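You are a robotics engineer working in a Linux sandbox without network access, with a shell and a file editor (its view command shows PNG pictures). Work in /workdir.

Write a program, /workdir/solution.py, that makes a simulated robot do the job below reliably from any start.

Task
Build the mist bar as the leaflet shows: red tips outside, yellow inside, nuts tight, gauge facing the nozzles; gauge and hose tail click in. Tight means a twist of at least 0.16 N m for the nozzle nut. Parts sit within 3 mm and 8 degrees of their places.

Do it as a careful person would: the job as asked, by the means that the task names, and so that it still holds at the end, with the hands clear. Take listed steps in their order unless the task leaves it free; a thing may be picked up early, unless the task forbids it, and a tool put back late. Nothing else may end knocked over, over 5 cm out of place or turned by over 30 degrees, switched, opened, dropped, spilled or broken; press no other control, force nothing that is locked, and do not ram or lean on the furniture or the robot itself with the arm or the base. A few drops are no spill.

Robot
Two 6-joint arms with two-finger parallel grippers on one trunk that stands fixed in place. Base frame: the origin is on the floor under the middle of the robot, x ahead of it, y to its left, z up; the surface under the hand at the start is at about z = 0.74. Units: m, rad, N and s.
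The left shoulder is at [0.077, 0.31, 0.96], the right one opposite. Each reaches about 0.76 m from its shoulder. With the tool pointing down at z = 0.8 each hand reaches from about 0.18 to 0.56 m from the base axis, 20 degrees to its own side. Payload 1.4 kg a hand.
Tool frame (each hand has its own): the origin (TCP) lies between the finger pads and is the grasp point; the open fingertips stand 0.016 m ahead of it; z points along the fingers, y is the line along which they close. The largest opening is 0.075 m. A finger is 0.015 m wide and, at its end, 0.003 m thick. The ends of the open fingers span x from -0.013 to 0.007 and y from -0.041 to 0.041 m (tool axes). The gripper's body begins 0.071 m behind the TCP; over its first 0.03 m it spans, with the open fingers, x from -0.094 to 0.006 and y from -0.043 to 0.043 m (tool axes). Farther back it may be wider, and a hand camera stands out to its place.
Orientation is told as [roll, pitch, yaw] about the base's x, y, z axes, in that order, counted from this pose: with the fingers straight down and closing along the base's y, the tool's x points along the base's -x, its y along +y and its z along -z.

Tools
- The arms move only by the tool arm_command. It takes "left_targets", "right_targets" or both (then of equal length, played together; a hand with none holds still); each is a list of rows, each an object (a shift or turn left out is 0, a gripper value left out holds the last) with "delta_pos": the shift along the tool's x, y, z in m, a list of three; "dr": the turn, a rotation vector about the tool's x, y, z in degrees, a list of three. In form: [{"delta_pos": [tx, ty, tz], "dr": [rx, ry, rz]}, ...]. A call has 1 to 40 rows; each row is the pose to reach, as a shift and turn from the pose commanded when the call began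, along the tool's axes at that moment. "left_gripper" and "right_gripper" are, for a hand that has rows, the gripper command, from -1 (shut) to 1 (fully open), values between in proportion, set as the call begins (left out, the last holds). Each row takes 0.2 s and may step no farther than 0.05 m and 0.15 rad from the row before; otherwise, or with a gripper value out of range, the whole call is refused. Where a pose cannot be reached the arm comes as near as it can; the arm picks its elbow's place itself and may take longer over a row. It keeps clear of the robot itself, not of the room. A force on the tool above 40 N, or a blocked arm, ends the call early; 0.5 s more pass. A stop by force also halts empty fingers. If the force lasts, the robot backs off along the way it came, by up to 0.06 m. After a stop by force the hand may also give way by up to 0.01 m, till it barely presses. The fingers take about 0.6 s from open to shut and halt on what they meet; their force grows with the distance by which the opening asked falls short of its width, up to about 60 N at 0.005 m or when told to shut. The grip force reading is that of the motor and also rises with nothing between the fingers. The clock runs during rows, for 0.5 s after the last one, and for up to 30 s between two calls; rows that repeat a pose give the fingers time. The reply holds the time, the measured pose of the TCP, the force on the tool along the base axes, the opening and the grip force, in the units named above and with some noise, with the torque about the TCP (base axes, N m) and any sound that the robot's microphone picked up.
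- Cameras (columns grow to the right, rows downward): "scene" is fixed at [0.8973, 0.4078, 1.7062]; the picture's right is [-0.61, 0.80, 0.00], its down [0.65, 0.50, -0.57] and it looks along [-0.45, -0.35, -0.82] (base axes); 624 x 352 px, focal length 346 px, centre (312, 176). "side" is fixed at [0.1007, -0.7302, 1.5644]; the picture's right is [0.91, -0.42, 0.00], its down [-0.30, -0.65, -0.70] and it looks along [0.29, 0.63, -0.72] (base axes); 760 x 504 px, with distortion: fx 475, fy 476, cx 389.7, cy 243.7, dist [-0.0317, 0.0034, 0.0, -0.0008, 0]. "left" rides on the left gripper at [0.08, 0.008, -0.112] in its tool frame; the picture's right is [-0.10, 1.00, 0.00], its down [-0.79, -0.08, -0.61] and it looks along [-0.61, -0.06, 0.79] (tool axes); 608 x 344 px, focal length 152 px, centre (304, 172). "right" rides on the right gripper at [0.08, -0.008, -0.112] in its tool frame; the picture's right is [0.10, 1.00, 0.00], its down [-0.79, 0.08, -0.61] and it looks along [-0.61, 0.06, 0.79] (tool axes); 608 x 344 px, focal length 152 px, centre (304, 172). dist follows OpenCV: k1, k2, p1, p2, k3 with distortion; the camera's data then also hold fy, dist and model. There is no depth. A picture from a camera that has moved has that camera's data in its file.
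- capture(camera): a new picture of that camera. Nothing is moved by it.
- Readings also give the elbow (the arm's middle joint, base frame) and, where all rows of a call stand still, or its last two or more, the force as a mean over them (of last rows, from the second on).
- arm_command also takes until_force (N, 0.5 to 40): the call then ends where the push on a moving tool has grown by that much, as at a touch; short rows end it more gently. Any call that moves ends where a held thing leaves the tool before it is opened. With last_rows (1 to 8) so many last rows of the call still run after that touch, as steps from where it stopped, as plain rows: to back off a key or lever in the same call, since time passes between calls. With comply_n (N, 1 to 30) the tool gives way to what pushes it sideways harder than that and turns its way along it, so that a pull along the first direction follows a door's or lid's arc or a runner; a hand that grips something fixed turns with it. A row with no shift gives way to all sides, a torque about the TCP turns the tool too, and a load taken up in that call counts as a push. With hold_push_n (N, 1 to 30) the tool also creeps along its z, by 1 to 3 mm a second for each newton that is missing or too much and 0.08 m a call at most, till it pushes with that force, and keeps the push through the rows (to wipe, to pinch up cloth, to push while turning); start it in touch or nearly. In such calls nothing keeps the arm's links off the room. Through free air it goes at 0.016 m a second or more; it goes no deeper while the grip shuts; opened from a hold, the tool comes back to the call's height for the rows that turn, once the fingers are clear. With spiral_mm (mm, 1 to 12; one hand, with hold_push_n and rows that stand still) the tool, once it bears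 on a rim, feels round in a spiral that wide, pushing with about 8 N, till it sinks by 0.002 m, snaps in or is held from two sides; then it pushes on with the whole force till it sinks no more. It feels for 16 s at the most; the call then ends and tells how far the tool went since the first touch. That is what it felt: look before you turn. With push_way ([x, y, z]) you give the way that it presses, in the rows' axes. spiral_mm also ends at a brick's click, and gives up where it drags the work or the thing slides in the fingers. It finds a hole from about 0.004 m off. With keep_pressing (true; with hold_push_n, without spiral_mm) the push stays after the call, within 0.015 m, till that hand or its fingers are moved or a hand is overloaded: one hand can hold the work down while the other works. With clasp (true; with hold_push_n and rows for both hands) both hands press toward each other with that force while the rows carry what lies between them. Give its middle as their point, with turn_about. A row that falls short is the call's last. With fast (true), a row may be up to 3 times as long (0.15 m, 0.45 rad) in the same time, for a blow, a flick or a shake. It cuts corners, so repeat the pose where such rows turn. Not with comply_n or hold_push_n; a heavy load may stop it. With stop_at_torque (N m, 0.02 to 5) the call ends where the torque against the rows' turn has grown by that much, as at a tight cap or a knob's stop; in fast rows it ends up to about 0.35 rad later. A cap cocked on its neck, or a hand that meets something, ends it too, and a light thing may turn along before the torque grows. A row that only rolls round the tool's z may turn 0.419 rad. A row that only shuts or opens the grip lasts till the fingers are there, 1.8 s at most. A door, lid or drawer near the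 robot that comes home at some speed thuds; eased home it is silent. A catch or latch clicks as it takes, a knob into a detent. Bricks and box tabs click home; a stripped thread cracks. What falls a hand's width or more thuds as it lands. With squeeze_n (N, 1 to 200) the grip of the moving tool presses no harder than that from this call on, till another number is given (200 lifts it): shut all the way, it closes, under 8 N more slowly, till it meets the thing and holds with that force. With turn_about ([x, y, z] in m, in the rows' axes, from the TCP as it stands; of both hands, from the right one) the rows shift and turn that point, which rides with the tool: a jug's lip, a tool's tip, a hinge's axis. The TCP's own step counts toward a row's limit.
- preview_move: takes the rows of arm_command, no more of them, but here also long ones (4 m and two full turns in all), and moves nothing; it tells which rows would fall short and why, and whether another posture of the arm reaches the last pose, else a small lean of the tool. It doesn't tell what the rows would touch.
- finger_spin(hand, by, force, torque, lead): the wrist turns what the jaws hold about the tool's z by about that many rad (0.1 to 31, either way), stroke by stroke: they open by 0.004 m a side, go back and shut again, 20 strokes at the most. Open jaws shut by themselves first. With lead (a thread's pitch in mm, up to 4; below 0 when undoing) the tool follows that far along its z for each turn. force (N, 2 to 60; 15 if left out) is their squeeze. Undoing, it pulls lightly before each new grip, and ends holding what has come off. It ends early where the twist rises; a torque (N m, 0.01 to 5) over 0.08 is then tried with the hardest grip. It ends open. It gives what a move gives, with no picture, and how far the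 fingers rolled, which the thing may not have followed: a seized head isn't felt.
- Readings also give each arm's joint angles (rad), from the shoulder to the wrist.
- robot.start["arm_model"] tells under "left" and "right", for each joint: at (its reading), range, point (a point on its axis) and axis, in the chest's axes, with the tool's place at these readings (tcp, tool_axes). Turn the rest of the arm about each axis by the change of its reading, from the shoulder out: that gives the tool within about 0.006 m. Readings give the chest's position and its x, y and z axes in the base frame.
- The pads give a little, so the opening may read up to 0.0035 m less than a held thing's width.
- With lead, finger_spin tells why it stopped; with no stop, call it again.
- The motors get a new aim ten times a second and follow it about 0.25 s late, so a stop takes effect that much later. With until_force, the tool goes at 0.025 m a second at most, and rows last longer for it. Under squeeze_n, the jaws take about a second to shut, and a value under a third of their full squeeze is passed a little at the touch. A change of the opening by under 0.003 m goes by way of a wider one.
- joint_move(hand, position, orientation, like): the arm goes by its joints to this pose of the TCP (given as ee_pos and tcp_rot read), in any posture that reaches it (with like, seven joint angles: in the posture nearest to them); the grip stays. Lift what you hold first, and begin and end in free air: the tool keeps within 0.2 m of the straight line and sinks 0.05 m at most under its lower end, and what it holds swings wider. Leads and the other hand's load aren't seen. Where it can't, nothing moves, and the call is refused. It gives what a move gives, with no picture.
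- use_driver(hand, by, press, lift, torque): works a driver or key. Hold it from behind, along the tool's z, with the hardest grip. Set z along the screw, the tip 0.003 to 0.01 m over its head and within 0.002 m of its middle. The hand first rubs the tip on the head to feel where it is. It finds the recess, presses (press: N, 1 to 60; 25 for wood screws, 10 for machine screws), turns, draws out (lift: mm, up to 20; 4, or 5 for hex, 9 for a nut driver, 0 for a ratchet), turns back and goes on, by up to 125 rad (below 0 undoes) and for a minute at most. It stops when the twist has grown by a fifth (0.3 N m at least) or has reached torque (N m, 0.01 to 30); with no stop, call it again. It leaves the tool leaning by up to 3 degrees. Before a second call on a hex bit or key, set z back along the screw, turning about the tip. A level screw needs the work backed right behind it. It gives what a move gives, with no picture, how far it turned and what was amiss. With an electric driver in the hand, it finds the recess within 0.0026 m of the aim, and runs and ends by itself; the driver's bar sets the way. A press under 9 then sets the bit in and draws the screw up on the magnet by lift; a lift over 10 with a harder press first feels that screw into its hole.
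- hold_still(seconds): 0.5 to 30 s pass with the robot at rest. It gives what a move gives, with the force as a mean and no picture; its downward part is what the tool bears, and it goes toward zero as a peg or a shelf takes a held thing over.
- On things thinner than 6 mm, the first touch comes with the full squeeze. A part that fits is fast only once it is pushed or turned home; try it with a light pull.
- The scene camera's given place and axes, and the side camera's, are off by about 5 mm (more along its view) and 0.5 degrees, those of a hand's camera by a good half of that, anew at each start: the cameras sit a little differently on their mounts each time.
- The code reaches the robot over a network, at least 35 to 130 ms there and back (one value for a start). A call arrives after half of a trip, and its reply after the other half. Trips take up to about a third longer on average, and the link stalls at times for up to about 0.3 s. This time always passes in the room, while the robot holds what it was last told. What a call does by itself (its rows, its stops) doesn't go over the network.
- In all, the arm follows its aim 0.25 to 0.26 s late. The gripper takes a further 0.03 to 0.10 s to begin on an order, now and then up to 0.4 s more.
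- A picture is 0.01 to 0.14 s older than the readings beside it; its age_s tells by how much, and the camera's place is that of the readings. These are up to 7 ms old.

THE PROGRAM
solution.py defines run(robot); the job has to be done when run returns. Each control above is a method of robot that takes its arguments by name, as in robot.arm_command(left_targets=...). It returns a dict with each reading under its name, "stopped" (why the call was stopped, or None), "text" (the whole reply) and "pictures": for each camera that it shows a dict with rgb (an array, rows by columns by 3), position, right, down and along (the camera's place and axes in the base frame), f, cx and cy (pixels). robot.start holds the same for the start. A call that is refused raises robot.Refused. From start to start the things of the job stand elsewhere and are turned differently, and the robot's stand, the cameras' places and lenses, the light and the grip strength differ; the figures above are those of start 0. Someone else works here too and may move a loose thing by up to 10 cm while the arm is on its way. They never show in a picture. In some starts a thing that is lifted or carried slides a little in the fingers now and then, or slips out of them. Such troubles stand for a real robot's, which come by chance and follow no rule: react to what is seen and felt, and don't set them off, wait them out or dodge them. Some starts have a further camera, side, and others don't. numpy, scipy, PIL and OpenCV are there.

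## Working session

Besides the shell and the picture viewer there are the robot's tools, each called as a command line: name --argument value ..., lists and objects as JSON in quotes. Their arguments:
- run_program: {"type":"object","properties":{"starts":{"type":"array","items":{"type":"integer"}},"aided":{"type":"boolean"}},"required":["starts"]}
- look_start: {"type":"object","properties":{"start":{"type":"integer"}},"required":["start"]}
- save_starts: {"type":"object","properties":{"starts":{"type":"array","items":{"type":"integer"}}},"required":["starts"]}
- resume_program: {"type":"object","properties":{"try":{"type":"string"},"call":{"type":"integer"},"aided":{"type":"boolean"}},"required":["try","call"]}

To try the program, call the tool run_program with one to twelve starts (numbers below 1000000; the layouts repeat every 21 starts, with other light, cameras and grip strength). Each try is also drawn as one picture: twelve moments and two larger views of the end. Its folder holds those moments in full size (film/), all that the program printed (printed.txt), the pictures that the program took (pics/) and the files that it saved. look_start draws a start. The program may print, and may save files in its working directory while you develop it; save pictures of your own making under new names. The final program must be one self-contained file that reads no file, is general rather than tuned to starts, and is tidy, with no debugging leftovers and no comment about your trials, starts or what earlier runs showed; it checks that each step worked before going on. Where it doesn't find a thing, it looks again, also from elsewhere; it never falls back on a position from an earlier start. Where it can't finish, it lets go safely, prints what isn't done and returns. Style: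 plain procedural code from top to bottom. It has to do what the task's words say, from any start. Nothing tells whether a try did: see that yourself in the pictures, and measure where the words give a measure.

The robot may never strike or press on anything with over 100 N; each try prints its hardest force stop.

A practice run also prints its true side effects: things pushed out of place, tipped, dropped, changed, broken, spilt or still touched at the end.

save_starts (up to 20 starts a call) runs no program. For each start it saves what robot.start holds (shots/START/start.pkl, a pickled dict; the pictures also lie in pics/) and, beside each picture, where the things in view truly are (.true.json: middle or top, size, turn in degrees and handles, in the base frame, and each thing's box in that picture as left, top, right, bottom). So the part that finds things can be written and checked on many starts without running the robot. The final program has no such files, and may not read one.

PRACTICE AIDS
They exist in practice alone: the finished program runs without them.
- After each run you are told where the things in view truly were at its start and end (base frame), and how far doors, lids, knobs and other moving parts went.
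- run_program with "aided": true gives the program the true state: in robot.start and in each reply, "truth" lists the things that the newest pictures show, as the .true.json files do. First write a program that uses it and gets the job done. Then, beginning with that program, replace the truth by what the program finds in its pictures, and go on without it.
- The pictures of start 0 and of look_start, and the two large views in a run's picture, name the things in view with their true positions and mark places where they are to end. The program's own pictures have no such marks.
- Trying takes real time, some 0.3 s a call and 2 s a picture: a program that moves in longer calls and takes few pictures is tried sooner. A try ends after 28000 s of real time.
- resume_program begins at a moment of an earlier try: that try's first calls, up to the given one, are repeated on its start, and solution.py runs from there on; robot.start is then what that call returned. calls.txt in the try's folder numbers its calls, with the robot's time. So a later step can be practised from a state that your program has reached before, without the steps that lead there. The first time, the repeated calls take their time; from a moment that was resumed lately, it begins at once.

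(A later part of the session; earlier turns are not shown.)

```bash
cd /workdir; ls; ls src dev tools runs | head -150; wc -l src/*; cat src/a_base.py src/b_shapes.py
```

```text
dev
pics
runs
shots
solution.py
src
start0
tools
v
dev:
S.py
__pycache__
cal.pkl
m_survey.py
v0.py
x0.py
x1.py

runs:
003_start0
004_start0
005_start0
005_start1
005_start3
006_start3
007_start0
007_start1
007_start3
008_start0
008_start3
009_start0
010_start0
010_start1
010_start3
011_start0
011_start10
011_start12
011_start14
011_start16
011_start17
011_start2
011_start20
011_start3
011_start5
011_start8
011_start9

src:
a_base.py
b_shapes.py
c_see.py
d_calib.py
e_move.py
f_survey.py
g_plan.py
y_run.py
z_debug.py

tools:
build.py
common.py
crop.py
fr.py
lib.py
mock0.py
mont.py
q1.py
q10.py
q2.py
q3.py
q4.py
q5.py
q6.py
q7.py
q8.py
q9.py
sub.py
t1.py
t2.py
t3.py
t4.py
t5.py
t6.py
t7.py
t8.py
  143 src/a_base.py
   97 src/b_shapes.py
  175 src/c_see.py
  134 src/d_calib.py
  221 src/e_move.py
  197 src/f_survey.py
  229 src/g_plan.py
   18 src/y_run.py
   65 src/z_debug.py
 1279 total
"""Builds the mist bar: strainers, red and yellow tips, nuts, hose tail, gauge.

The manifold serves as the calibration target for both arms and all cameras.
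Every loose part is found by its colour, measured from close by, carried (by way
of a free spot on the table if it must be turned or handed over) and felt into
its port.  Poses are 4 x 4 matrices; units are m, rad and N, shapes are in mm.
"""
import functools
import itertools
from types import SimpleNamespace as Record

import cv2
import numpy as np
from scipy.spatial.transform import Rotation


# ---------------------------------------------------------------- geometry

def norm(v):
    return np.linalg.norm(v, axis=-1)


def frame(p=(0, 0, 0), R=np.eye(3)):
    p = np.asarray(p, float)
    T = np.zeros(np.broadcast_shapes(p.shape[:-1], R.shape[:-2]) + (4, 4))
    T[..., :3, :3], T[..., :3, 3], T[..., 3, 3] = R, p, 1
    return T


def up(z):
    return frame(np.multiply.outer(z, [0, 0, 1]))


def turn(axis, angle):
    i, j = {"x": (1, 2), "y": (2, 0), "z": (0, 1)}[axis]
    T = np.zeros(np.shape(angle) + (4, 4)) + np.eye(4)
    T[..., i, i] = T[..., j, j] = np.cos(angle)
    T[..., j, i] = np.sin(angle)
    T[..., i, j] = -T[..., j, i]
    return T


def inv(T):
    R = np.swapaxes(T[..., :3, :3], -1, -2)
    return frame(-(R @ T[..., :3, 3:])[..., 0], R)


def apply(T, points):
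    return np.asarray(points) @ T[:3, :3].T + T[:3, 3]


def apply_all(poses, points):
    return points @ np.swapaxes(poses[..., :3, :3], -1, -2) + poses[..., None, :3, 3]


def shift(d):
    """Pose from a translation and a rotation vector."""
    return frame(d[..., :3], Rotation.from_rotvec(d[..., 3:]).as_matrix())


def unshift(T):
    return np.concatenate([T[..., :3, 3], Rotation.from_matrix(T[..., :3, :3]).as_rotvec()], -1)


def about(point, T):
    """The turn T, carried out about a point."""
    return frame(point) @ T @ frame(-np.asarray(point))


def lean(T):
    return np.arccos(np.clip(T[2, 2], -1, 1))


def spread(*sigmas):
    return np.diag(np.hstack(sigmas) ** 2)


def doubt_at(T, *sigmas):
    """Covariance of a body's pose, given along and about the axes of a frame T within it."""
    A = np.kron(np.eye(2), T[:3, :3])
    A[:3, 3:] = np.cross(T[:3, 3], T[:3, :3].T).T
    return A @ spread(*sigmas) @ A.T


# ---------------------------------------------------------------- the arms

HANDS = ("left", "right")
BASE = {"left": np.array([.06, .3, .96]), "right": np.array([.06, -.3, .96])}
UPPER, FORE, CRANK = .264, np.hypot(.245, .06), np.arctan2(.06, .245)
FLANGE = turn("y", np.pi / 2) @ frame([.044, 0, .1664])
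LOW = np.array([-2.583, -1.535, CRANK + .04, -1.535, -1.535, -2.059])
HIGH = np.array([2.583, 2.059, 3.054, 1.535, 1.535, 2.059])
STIFFNESS = np.array([80, 80, 80, 10, 10, 10.])
FRICTION = np.array([6, 14, 13, 12, 8, 7]) / 1e3    # how far a joint trails its command
DOWN = np.diag([-1., 1, -1, 1])
PINCH = .011                                        # grasp point, ahead of the TCP


def forward(hand, q):
    return (frame(BASE[hand]) @ turn("z", q[..., 0]) @ frame([.02, 0, 0]) @ turn("y", q[..., 1])
            @ up(UPPER) @ turn("y", q[..., 2] - np.pi / 2) @ frame([.245, 0, .06])
            @ turn("y", q[..., 3]) @ frame([.074, 0, 0]) @ turn("z", -q[..., 4])
            @ turn("x", q[..., 5]) @ FLANGE)


def inverse(hand, T):
    """Joint angles for tool poses; beyond reach the elbow comes out under its limit."""
    wrist = T @ inv(FLANGE)
    p = wrist[..., :3, 3] - BASE[hand]
    swing = np.arctan2(p[..., 1], p[..., 0])
    M = turn("z", -swing) @ wrist
    pitch = np.arctan2(-M[..., 2, 0], M[..., 0, 0])
    r = norm(p[..., :2]) - .02 - .074 * np.cos(pitch)
    z = p[..., 2] + .074 * np.sin(pitch)
    c = (r * r + z * z - UPPER ** 2 - FORE ** 2) / (2 * UPPER * FORE)
    bend = np.arccos(np.clip(c, -1, 1))
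    shoulder = np.arctan2(r, z) - np.arctan2(FORE * np.sin(bend), UPPER + FORE * np.cos(bend))
    return np.stack([swing, shoulder, bend + CRANK, pitch - shoulder - bend - CRANK + np.pi / 2,
                     -np.arcsin(np.clip(M[..., 1, 0], -1, 1)),
                     np.arctan2(-M[..., 1, 2], M[..., 1, 1])], -1)


def jacobian(hand, q):
    """Motion of the tool, in its own axes, for each joint."""
    return unshift(inv(forward(hand, q)) @ forward(hand, q + 1e-6 * np.eye(6))).T * 1e6


def pinch(point, heading, tilt):
    """Tool pose with its grasp point at point, leaning by tilt toward heading."""
    return frame(point) @ turn("z", heading) @ turn("y", -tilt) @ DOWN @ up(-PINCH)


def bearing(hand, point):
    return np.arctan2(point[1] - BASE[hand][1], point[0] - BASE[hand][0])


def finger(side, gap):
    """Corners of a finger in the tool frame."""
    return np.array([(x, side * (gap / 2 + y), z)
                     for back, thick, z in ((-.004, .003, .016), (-.094, .03, -.071))
                     for x in (back, .007) for y in (0, thick)])


# ---------------------------------------------------------------- shapes

def rod(radius, z0, z1, colour=None, x=0, y=0, bores=(0, 0)):
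    return Record(T=frame(np.array([x, y, (z0 + z1) / 2]) / 1e3), round=True, colour=colour,
                  half=np.array([radius, radius, (z1 - z0) / 2]) / 1e3, bores=bores)


def block(x, y, half_x, half_y, z0, z1, colour=None):
    return Record(T=frame(np.array([x, y, (z0 + z1) / 2]) / 1e3), round=False, colour=colour,
                  half=np.array([half_x, half_y, (z1 - z0) / 2]) / 1e3, bores=None)


def placed(T, solids):
    return [Record(**{**vars(s), "T": T @ s.T}) for s in solids]


def corners(solids):
    square = np.array(list(itertools.product((-1, 1), repeat=3)))
    ring = np.array([(np.cos(a), np.sin(a), z) for a in np.arange(12) * np.pi / 6 for z in (-1, 1)])
    return np.vstack([apply(s.T, (ring if s.round else square) * s.half) for s in solids])


def distance(solid, points):
    """Signed distance of points from a solid."""
    p = np.abs(apply(inv(solid.T), points))
    if solid.round:
        d = np.stack([np.hypot(p[..., 0], p[..., 1]), p[..., 2]], -1) - solid.half[1:]
    else:
        d = p - solid.half
    return norm(np.maximum(d, 0)) + np.minimum(d.max(-1), 0)


def entry(solids, eye, rays):
    """Where rays from eye enter each solid, in units of their length; inf where they miss."""
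    T, h = np.array([s.T for s in solids]), np.array([s.half for s in solids])[..., None] - 2e-4
    R = np.swapaxes(T[:, :3, :3], 1, 2)
    o, d = R @ (eye - T[:, :3, 3])[..., None], R @ rays.T + 1e-12
    a, b = (-h - o) / d, (h - o) / d
    near, far = np.minimum(a, b).max(1), np.maximum(a, b).min(1)
    A, B, C = ((u * v)[:, :2].sum(1) for u, v in ((d, d), (d, o), (o, o)))
    radius = np.array([[s.half[0] - 2e-4 if s.round else 9] for s in solids])
    root = np.sqrt(np.maximum(B * B - A * (C - radius ** 2), 0))
    near, far = np.maximum(near, (-B - root) / A), np.minimum(far, (root - B) / A)
    return np.where(far > np.maximum(near, 0), near, np.inf)


TABLE = .74
NOZZLES = (-87, -29, 29, 87)
MANIFOLD = ([block(0, -21, 119, 17, 12, 44), block(0, 47, 80.6, 16, 12, 44),
             block(0, 13.5, 11.7, 17.5, 16, 39),
             block(-98, 0, 16, 67, 0, 10), block(98, 0, 16, 67, 0, 10),
             rod(10.5, 44, 60, "yellow", -58, 47, (4.7, 0)),
             rod(12, 44, 55.7, None, 58, 47), rod(13, 55.7, 60, "blue", 58, 47, (6.6, 0))]
            + [rod(11.5, 44, 58.4, "yellow", x, -21) for x in NOZZLES]
            + [rod(9.5, 58.4, 70, None, x, -21, (6, 0)) for x in NOZZLES])
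LEAFLET = placed(turn("x", np.radians(60)), [block(0, 150, 210, 150, 0, 3)])
BOARD = [block(0, 0, 128, 133, 0, 8)]
HOLDERS = ([rod(11.5, 8, 18, None, 0, 30, (6.5, 0))],
           [rod(9.5, 8, 21, None, 0, 85, (5, 0))]
           + [rod(11, 8, 18, None, x, -85, (6, 0)) for x in (-90, -30, 30, 90)]
           + [rod(9.5, 8, 12, None, x, -7, (4.5, 0)) for x in (-90, -30, 30, 90)])


def spray_tip(colour):
    return Record(body=[rod(4, 0, 4, colour), rod(8.5, 4, 7, colour), rod(5.75, 7, 18, colour)],
                  colour=colour, mark=.009, hold=.0145, widths=[.0105], lying=103,
                  mouth=.0045, caught=.002, loose=-.002)


# A part's origin is its foot.  mark: height of its coloured bulk; hold: height of the grasp;
# widths: the openings at which it is held; lying: its lean when it lies.  Heights above its seat:
# mouth, where it may first touch; caught, where it is surely in; loose, where it is let go.
KINDS = {
    "strainer": Record(body=[rod(5.5, 0, 22), rod(8.5, 22, 31, "green", bores=(4.8, 0))],
                       colour="green", mark=.0265, hold=.0265, widths=[.016], lying=83,
                       mouth=.022, caught=.0185, loose=0),
    "red tip": spray_tip("red"),
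    "yellow tip": spray_tip("yellow"),
    "nut": Record(body=[rod(14, 0, 22, "black", bores=(6.3, 10))],
                  colour="black", mark=.011, hold=.014, widths=[.028], lying=90,
                  mouth=.03, caught=.0095, loose=.002),
    "hose tail": Record(body=[rod(6, 0, 14), rod(12, 14, 32, "blue"), rod(5, 32, 56)],
                        colour="blue", mark=.023, hold=.026, widths=[.0225], lying=90,
                        mouth=.014, caught=.011, loose=.003),
    "gauge": Record(body=[rod(4.5, 0, 14, "yellow"), block(0, 0, 7, 7, 14, 29, "yellow")]
                    + placed(up(.054) @ turn("x", np.pi / 2), [rod(25, -11, 11)]),
                    colour="yellow", mark=.018, hold=.057, widths=[.0216, .049], lying=90,
                    mouth=.014, caught=.011, loose=.003),
}

# The leaflet's steps in their order: a kind of part and its seat on the manifold.
STEPS = [(kind, frame(np.array([x, y, z]) / 1e3)) for kind, xs, y, z in (
    ("strainer", NOZZLES, -21, 48), ("red tip", (-87, 87), -21, 75),
    ("yellow tip", (-29, 29), -21, 75), ("nut", NOZZLES, -21, 63),
    ("hose tail", (58,), 47, 46), ("gauge", (-58,), 47, 46)) for x in xs]
```

```bash
cd /workdir; cat src/c_see.py src/d_calib.py
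```

```text
# ---------------------------------------------------------------- pictures

OPPONENT = np.array([[.33, .33, .33], [1.5, -1.5, 0], [.75, .75, -1.5]], np.float32)


def ramp(x, zero, one):
    return np.clip((x - zero) / (one - zero), 0, 1)


def colour_maps(rgb):
    """How well each pixel agrees with each colour, from 0 to 1."""
    log = np.log(rgb + 8)
    a, b = log[..., 0] - log[..., 1], log[..., 1] - log[..., 2]
    wood = (a + b > .33) & (np.abs(a - .23) < .14) & (np.abs(b - .3) < .14)
    if wood.mean() > .05:                           # the table top gives the white balance
        a, b = a - np.median(a[wood]) + .23, b - np.median(b[wood]) + .3
    light = rgb.max(-1)
    around = cv2.medianBlur(cv2.resize(light, None, fx=.25, fy=.25).astype(np.uint8), 21)
    shade = light / (cv2.resize(around, light.shape[::-1]) + np.float32(5))
    return {"green": ramp(a, -.12, -.38) * ramp(b, 0, .12),
            "red": ramp(a, .5, .85) * ramp(b - a, .1, -.2),
            "yellow": ramp(b, .55, .85) * ramp(a, -.15, 0) * ramp(b - a, .05, .25),
            "blue": ramp(b, -.15, -.4) * ramp(a, .05, -.1),
            "black": ramp(shade, .62, .42) * ramp(np.abs(a) + np.abs(b), .65, .4),
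            "wood": ramp(a + b, .32, .42) * ramp(a, .5, .4) * ramp(b, .6, .5)}


def develop(camera, picture):
    """A view: a picture free of distortion, its colour maps and its camera's data."""
    K = np.array([[picture["f"], 0, picture["cx"] - .5],
                  [0, picture.get("fy", picture["f"]), picture["cy"] - .5], [0, 0, 1]])
    rgb = np.ascontiguousarray(picture["rgb"])
    if picture.get("dist") is not None:
        rgb = cv2.undistort(rgb, K, np.array(picture["dist"], float))
    smooth = cv2.GaussianBlur(rgb.astype(np.float32), (0, 0), .6)
    U, _, V = np.linalg.svd(np.array([picture[k] for k in ("right", "down", "along")]).T)
    return Record(camera=camera, K=K, told=frame(picture["position"], U @ V),
                  rgb=rgb,  #D
                  tones=smooth @ OPPONENT.T, maps=colour_maps(smooth),
                  free=np.ones(rgb.shape[:2], np.float32))


def pixels(view, points):
    """Pixel positions of points that are given in the camera's frame."""
    return points @ view.K[:2].T / np.maximum(points[..., 2:], 1e-3)


def rays(view, uv):
    return np.concatenate([uv, np.ones_like(uv[..., :1])], -1) @ (
        view.pose[:3, :3] @ np.linalg.inv(view.K)).T


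def sample(image, uv, method=cv2.INTER_LINEAR):
    flat = uv.reshape(len(uv), -1, 2).astype(np.float32)
    values = cv2.remap(image, flat, None, method, borderMode=cv2.BORDER_REPLICATE)
    return values.reshape(uv.shape[:-1] + image.shape[2:])


def in_sight(view, points):
    """Which points, given in the world, fall on usable pixels."""
    seen = apply(inv(view.pose), points)
    uv = pixels(view, seen)
    inside = (uv > 2).all(-1) & (uv < np.array(view.free.shape[::-1]) - 3).all(-1)
    return inside & (seen[..., 2] > .015) & (sample(view.free, uv) > .5)


def within(view, mask):
    """The same view with other usable pixels."""
    return Record(**{**vars(view), "free": mask})


def blot(view, mask, points):
    """Clears the outline of points, given in the camera's frame, from a mask."""
    ahead, behind = points[points[:, 2] > .02], points[points[:, 2] <= .02]
    cuts = [a + (b - a) * (a[2] - .02) / (a[2] - b[2]) for a in ahead for b in behind]
    if len(ahead):
        uv = np.round(pixels(view, np.vstack([ahead] + cuts))).astype(np.int32)
        cv2.fillConvexPoly(mask, cv2.convexHull(uv), 0)


def evenly(count):
    n = max(1, round(count))
    return (np.arange(n) + .5) / n * 2 - 1


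@functools.cache
def solid_edges(half, bores, step):
    """Samples of a solid's edges: place, direction, and the normals of the two faces there."""
    rows, axes = [], np.eye(3)
    if bores is None:
        for i, sj, sk in itertools.product(range(3), (-1, 1), (-1, 1)):
            u, v = sj * axes[i - 1], sk * axes[i - 2]
            rows += [((u + v + s * axes[i]) * half, axes[i], u, v) for s in evenly(1.4 * half[i] / step)]
    for end, bore in zip((axes[2], -axes[2]), bores or ()):
        for radius in (half[0], bore / 1e3) if bore else half[:1]:
            for a in evenly(max(10, 2 * np.pi * radius / step)) * np.pi:
                out = np.array([np.cos(a), np.sin(a), 0])
                rows.append((radius * out + end * half, np.cross(end, out), end,
                             out if radius == half[0] else end))
    return np.array(rows)


def outline(view, solids, others):
    """Visible edge points of solids: places, pixels, outward normals and inner colours."""
    eye, to_camera, rows = view.pose[:3, 3], inv(view.pose), []
    for solid in solids:
        middle, R, h = solid.T[:3, 3], solid.T[:3, :3], solid.half
        pixel = (middle - eye) @ view.pose[:3, 2] / view.K[0, 0]
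        step = round(max(min(2 * pixel, .008), .0016, h.max() / 30), 3)
        edges, e = solid_edges(tuple(h), solid.bores, step), (eye - middle) @ R
        faces = (((e - edges[:, :1]) * edges[:, 2:]).sum(2) > 0).sum(1)
        p, d, rim = edges[faces > 0, 0], edges[faces > 0, 1], faces[faces > 0] == 1
        if solid.round:
            aside = np.arccos(h[0] / max(np.hypot(e[0], e[1]), h[0]))
            limbs = [(h[0] * np.cos(a), h[0] * np.sin(a), h[2] * s) for s in evenly(2 * h[2] / step)
                     for a in np.arctan2(e[1], e[0]) + np.array([-aside, aside])]
            p, d = np.vstack([p, limbs]), np.vstack([d, [(0, 0, 1)] * len(limbs)])
            rim = np.append(rim, [True] * len(limbs))
        rows.append((p @ R.T + middle, d @ R.T, p @ R.T, np.where(rim, solid.colour or "any", "")))
    p, d, out, colour = (np.concatenate(column) for column in zip(*rows))
    keep = in_sight(view, p) & (entry(solids + others, eye, p - eye) > 1).all(0)
    uv, ahead, outer = pixels(view, apply(to_camera, np.stack([p, p + 1e-4 * d, p + .01 * out])))
    normal = (ahead - uv)[:, ::-1] * [1, -1]
    normal *= (np.sign(((outer - uv) * normal).sum(1) + 1e-15) / (norm(normal) + 1e-12))[:, None]
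    return p[keep], uv[keep], normal[keep], colour[keep]


def edge_evidence(view, uv, normal, colour, reach):
    """Offsets and strengths of the picture's edges along each normal."""
    s = np.arange(-np.ceil(reach) - 1.5, np.ceil(reach) + 1.6, .5)
    line = uv[:, None] + s[:, None] * normal[:, None]
    tones = sample(view.tones, line, cv2.INTER_CUBIC)
    slope = norm(tones[:, 3:-1] - tones[:, 1:-3])
    a, b, c = slope[:, :-2], slope[:, 1:-1], slope[:, 2:]
    peak = (b > a) & (b >= c)
    strength = peak * b * b / (b * b + 64)
    for name in set(colour) & set(view.maps):
        inside = sample(view.maps[name], line[colour == name])
        strength[colour == name] *= np.clip(1.5 * inside[:, :-6], .15, 1)
    return s[3:-3] + peak * .25 * (a - c) / np.minimum(a - 2 * b + c, -1e-6), strength


def fit(views, body, T, doubt, widths, others=(), start=None):
    """Moves a body from the pose T, of covariance doubt, onto the edges in the views.

    widths are the matching tolerances in pixels, from coarse to fine.  A seventh unknown
    is how far blur swells the silhouette.  score tells what share of it found an edge."""
    prior, stiffness = T, np.diag([0] * 6 + [8.])
    stiffness[:6, :6] = np.linalg.inv(doubt)
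    T, d = T if start is None else start, np.zeros(7)
    for width in widths:
        rows = []
        for view in views:
            p, uv, normal, colour = outline(view, placed(T, body), list(others))
            if len(p):
                to_camera = inv(view.pose)
                c = apply(to_camera, p)
                g = np.c_[normal, -(normal * c[:, :2]).sum(1) / c[:, 2]] * view.K[0, 0] / c[:, 2:]
                g = g @ (to_camera @ T)[:3, :3]
                rows.append((np.c_[g, np.cross(apply(inv(T), p), g), colour != ""],
                             *edge_evidence(view, uv, normal, colour, 2.5 * width)))
        if not rows:
            return Record(T=prior, doubt=doubt, score=0, count=0)
        J, offset, strength = (np.concatenate(column) for column in zip(*rows))
        d[:6], pull = 0, stiffness[:, :6] @ unshift(inv(prior) @ T)
        for _ in range(6):
            match = strength * np.exp(-.5 * ((offset - (J @ d)[:, None]) / width) ** 2)
            total = match.sum(1)
            weight = 1 / (total + .25) / max(width, 1) ** 2
            left = np.linalg.inv(J.T * (weight * total) @ J + stiffness)
            d = left @ (J.T @ (weight * (match * offset).sum(1)) - pull)
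        T = T @ shift(d[:6])
    return Record(T=T, doubt=left[:6, :6], score=match.max(1).mean(), count=len(J))


# ---------------------------------------------------------------- calibration
# One Kalman filter holds, for each arm, its joint offsets, base offset and camera mount;
# the mounts of the fixed cameras; and the manifold's place and turn on the table.

SLOT = {"left": slice(0, 15), "right": slice(15, 30), "scene": slice(30, 36),
        "side": slice(36, 42), "manifold": slice(42, 45)}
ARM_DOUBT = np.repeat([.013, .055, .014, .003, .005], 3)
CAMERA_DOUBT = np.repeat([.008, .01], 3)
PLACE_DOUBT = np.array([.2, .2, 1])
SHAKE = np.repeat([.0007, .004], 3)                 # of a hand camera, from view to view
MARKS = np.array([(x, -21, 55) for x in NOZZLES] + [(-58, 47, 55), (58, 47, 58)]) / 1e3
MARK_COLOURS = ["yellow"] * 5 + ["blue"]


def tool_pose(x, hand, q):
    error = x[..., SLOT[hand]]
    return frame(error[..., 6:9]) @ forward(hand, q + error[..., :6])


def joints_for(w, hand, T):
    error = w.x[SLOT[hand]]
    return inverse(hand, frame(-error[6:9]) @ T) - error[:6]


def tool(w, hand):
    return tool_pose(w.x, hand, w.arm[hand].q)


def camera_pose(x, view):
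    T = tool_pose(x, view.camera, view.q) @ view.mount if view.camera in HANDS else view.told
    return T @ shift(x[..., SLOT[view.camera]][..., -6:])


def manifold_pose(x):
    place = x[..., SLOT["manifold"]]
    return frame(place * [1, 1, 0] + [0, 0, TABLE]) @ turn("z", place[..., 2])


def blobs(view, colour):
    mask = (view.maps[colour] * view.free > .5).astype(np.uint8)
    _, _, stats, middles = cv2.connectedComponentsWithStats(
        cv2.morphologyEx(mask, cv2.MORPH_CLOSE, np.ones((3, 3))))
    return middles[1:][stats[1:, cv2.CC_STAT_AREA] >= 4]


def on_level(view, uv, z):
    d = rays(view, uv)
    return view.pose[:3, 3] + d * (z - view.pose[2, 3]) / np.minimum(d[..., 2:], -1e-3)


def spot_manifold(view):
    """Rough poses of the manifold, from the pattern of its brass and blue ports."""
    uv = [blobs(view, colour) for colour in MARK_COLOURS]
    spots = [on_level(view, u, TABLE + MARKS[0, 2]) @ [1, 1j, 0] for u in uv]
    marks, guesses = MARKS @ [1, 1j, 0], []
    if not all(map(len, spots)):
        return []
    for i, j in itertools.combinations(range(6), 2):
        gain = (spots[j] - spots[i][:, None]) / (marks[j] - marks[i])
        for a, b in np.argwhere(np.abs(np.abs(gain) - 1.05) < .35):
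            misses = [np.abs(spots[k] - spots[i][a] - gain[a, b] * (marks[k] - marks[i]))
                      for k in range(6)]
            trust = np.exp(-(np.array([m.min() for m in misses]) / .01) ** 2)
            if trust.sum() > 3.6:
                guesses.append((trust, np.array([u[m.argmin()] for u, m in zip(uv, misses)]),
                                spots[i][a] - gain[a, b] * marks[i], np.angle(gain[a, b])))
    poses = []
    for trust, seen, middle, yaw in sorted(guesses, key=lambda g: -g[0].sum())[:20]:
        T, d = frame([middle.real, middle.imag, TABLE]) @ turn("z", yaw), np.zeros(6)
        prior = np.linalg.inv(spread(.1, .1, .02, .06, .06, .3))
        for _ in range(4):
            near = inv(view.pose) @ T @ shift(d + 1e-6 * np.eye(7, 6))
            e = ((pixels(view, apply_all(near, MARKS)) - seen) * trust[:, None]).reshape(7, -1)
            J = (e[:6] - e[6]).T * 1e6
            d -= np.linalg.solve(J.T @ J + prior, J.T @ e[6] + prior @ d)
        if all(np.abs(T @ shift(d) - other).max() > .1 for other in poses):
            poses.append(T @ shift(d))
    return poses[:3]


def expectation(w, x, view):
    """The manifold's pose in a view, its Jacobian in the filter's state, and its covariance."""
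    states = x + 1e-6 * np.eye(len(x) + 1, len(x))
    seen = inv(camera_pose(states, view)) @ manifold_pose(states)
    H = unshift(inv(seen[-1]) @ seen[:-1]).T * 1e6
    shake = H[:, SLOT[view.camera]][:, -6:] * SHAKE
    return seen[-1], H, H @ w.P @ H.T + shake @ shake.T


def calibrate(w, view, search=False):
    """Measures the manifold in a view and updates the filter; False if it is not made out."""
    view.pose = camera_pose(w.x, view)
    state, place = w.x.copy(), SLOT["manifold"]
    w.P[place, place] += spread(.0003, .0003, .001)
    doubt = expectation(w, state, view)[2]
    tries = [(manifold_pose(state), doubt)]
    tries += [(T, spread([.01] * 3, [.05] * 3)) for T in (spot_manifold(view) if search else [])]
    best = Record(score=.3, T=None)
    for T, prior in tries:
        if in_sight(view, apply(T, MARKS)).sum() < 3:
            continue
        found = fit([view], MANIFOLD, T, prior, (3, 2, 1.2, .7), placed(T, fitted_solids(w)))
        marks = apply(found.T, MARKS)
        uv = pixels(view, apply(inv(view.pose), marks))
        there = np.array([sample(cv2.dilate(view.maps[c], np.ones((7, 7))), u[None])[0] > .5
                          for c, u in zip(MARK_COLOURS, uv)])[in_sight(view, marks)]
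        if found.score > best.score + .02 and there.sum() >= max(2, .6 * len(there)):
            best = found
    if best.T is None:
        log("   cal", view.camera, "none")  #D
        return False
    seen, step = inv(view.pose) @ best.T, unshift(inv(manifold_pose(state)) @ best.T)
    log("   cal", view.camera, "%.2f" % best.score, best.count, (step * 1e3).round(1), "chi %.0f" % (step @ np.linalg.solve(doubt, step)))  #D
    if step @ np.linalg.solve(doubt + best.doubt, step) > 60:
        state[place] = *best.T[:2, 3], np.arctan2(best.T[1, 0], best.T[0, 0])
        w.P[place], w.P[:, place] = 0, 0
        w.P[place, place] = spread(PLACE_DOUBT)
    w.x = state
    for _ in range(3):
        expected, H, doubt = expectation(w, w.x, view)
        gain = w.P @ H.T @ np.linalg.inv(doubt + 3 * best.doubt)
        w.x = state + gain @ (unshift(inv(expected) @ seen) + H @ (w.x - state))
    w.P -= gain @ H @ w.P
    w.P = (w.P + w.P.T) / 2
    view.pose = camera_pose(w.x, view)
    view.manifold = view.pose @ seen
    return True


def fitted_solids(w):
    """The parts that are in their ports, in the manifold's frame."""
    return [s for kind, seat in w.fitted.values() for s in placed(seat, KINDS[kind].body)]
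```

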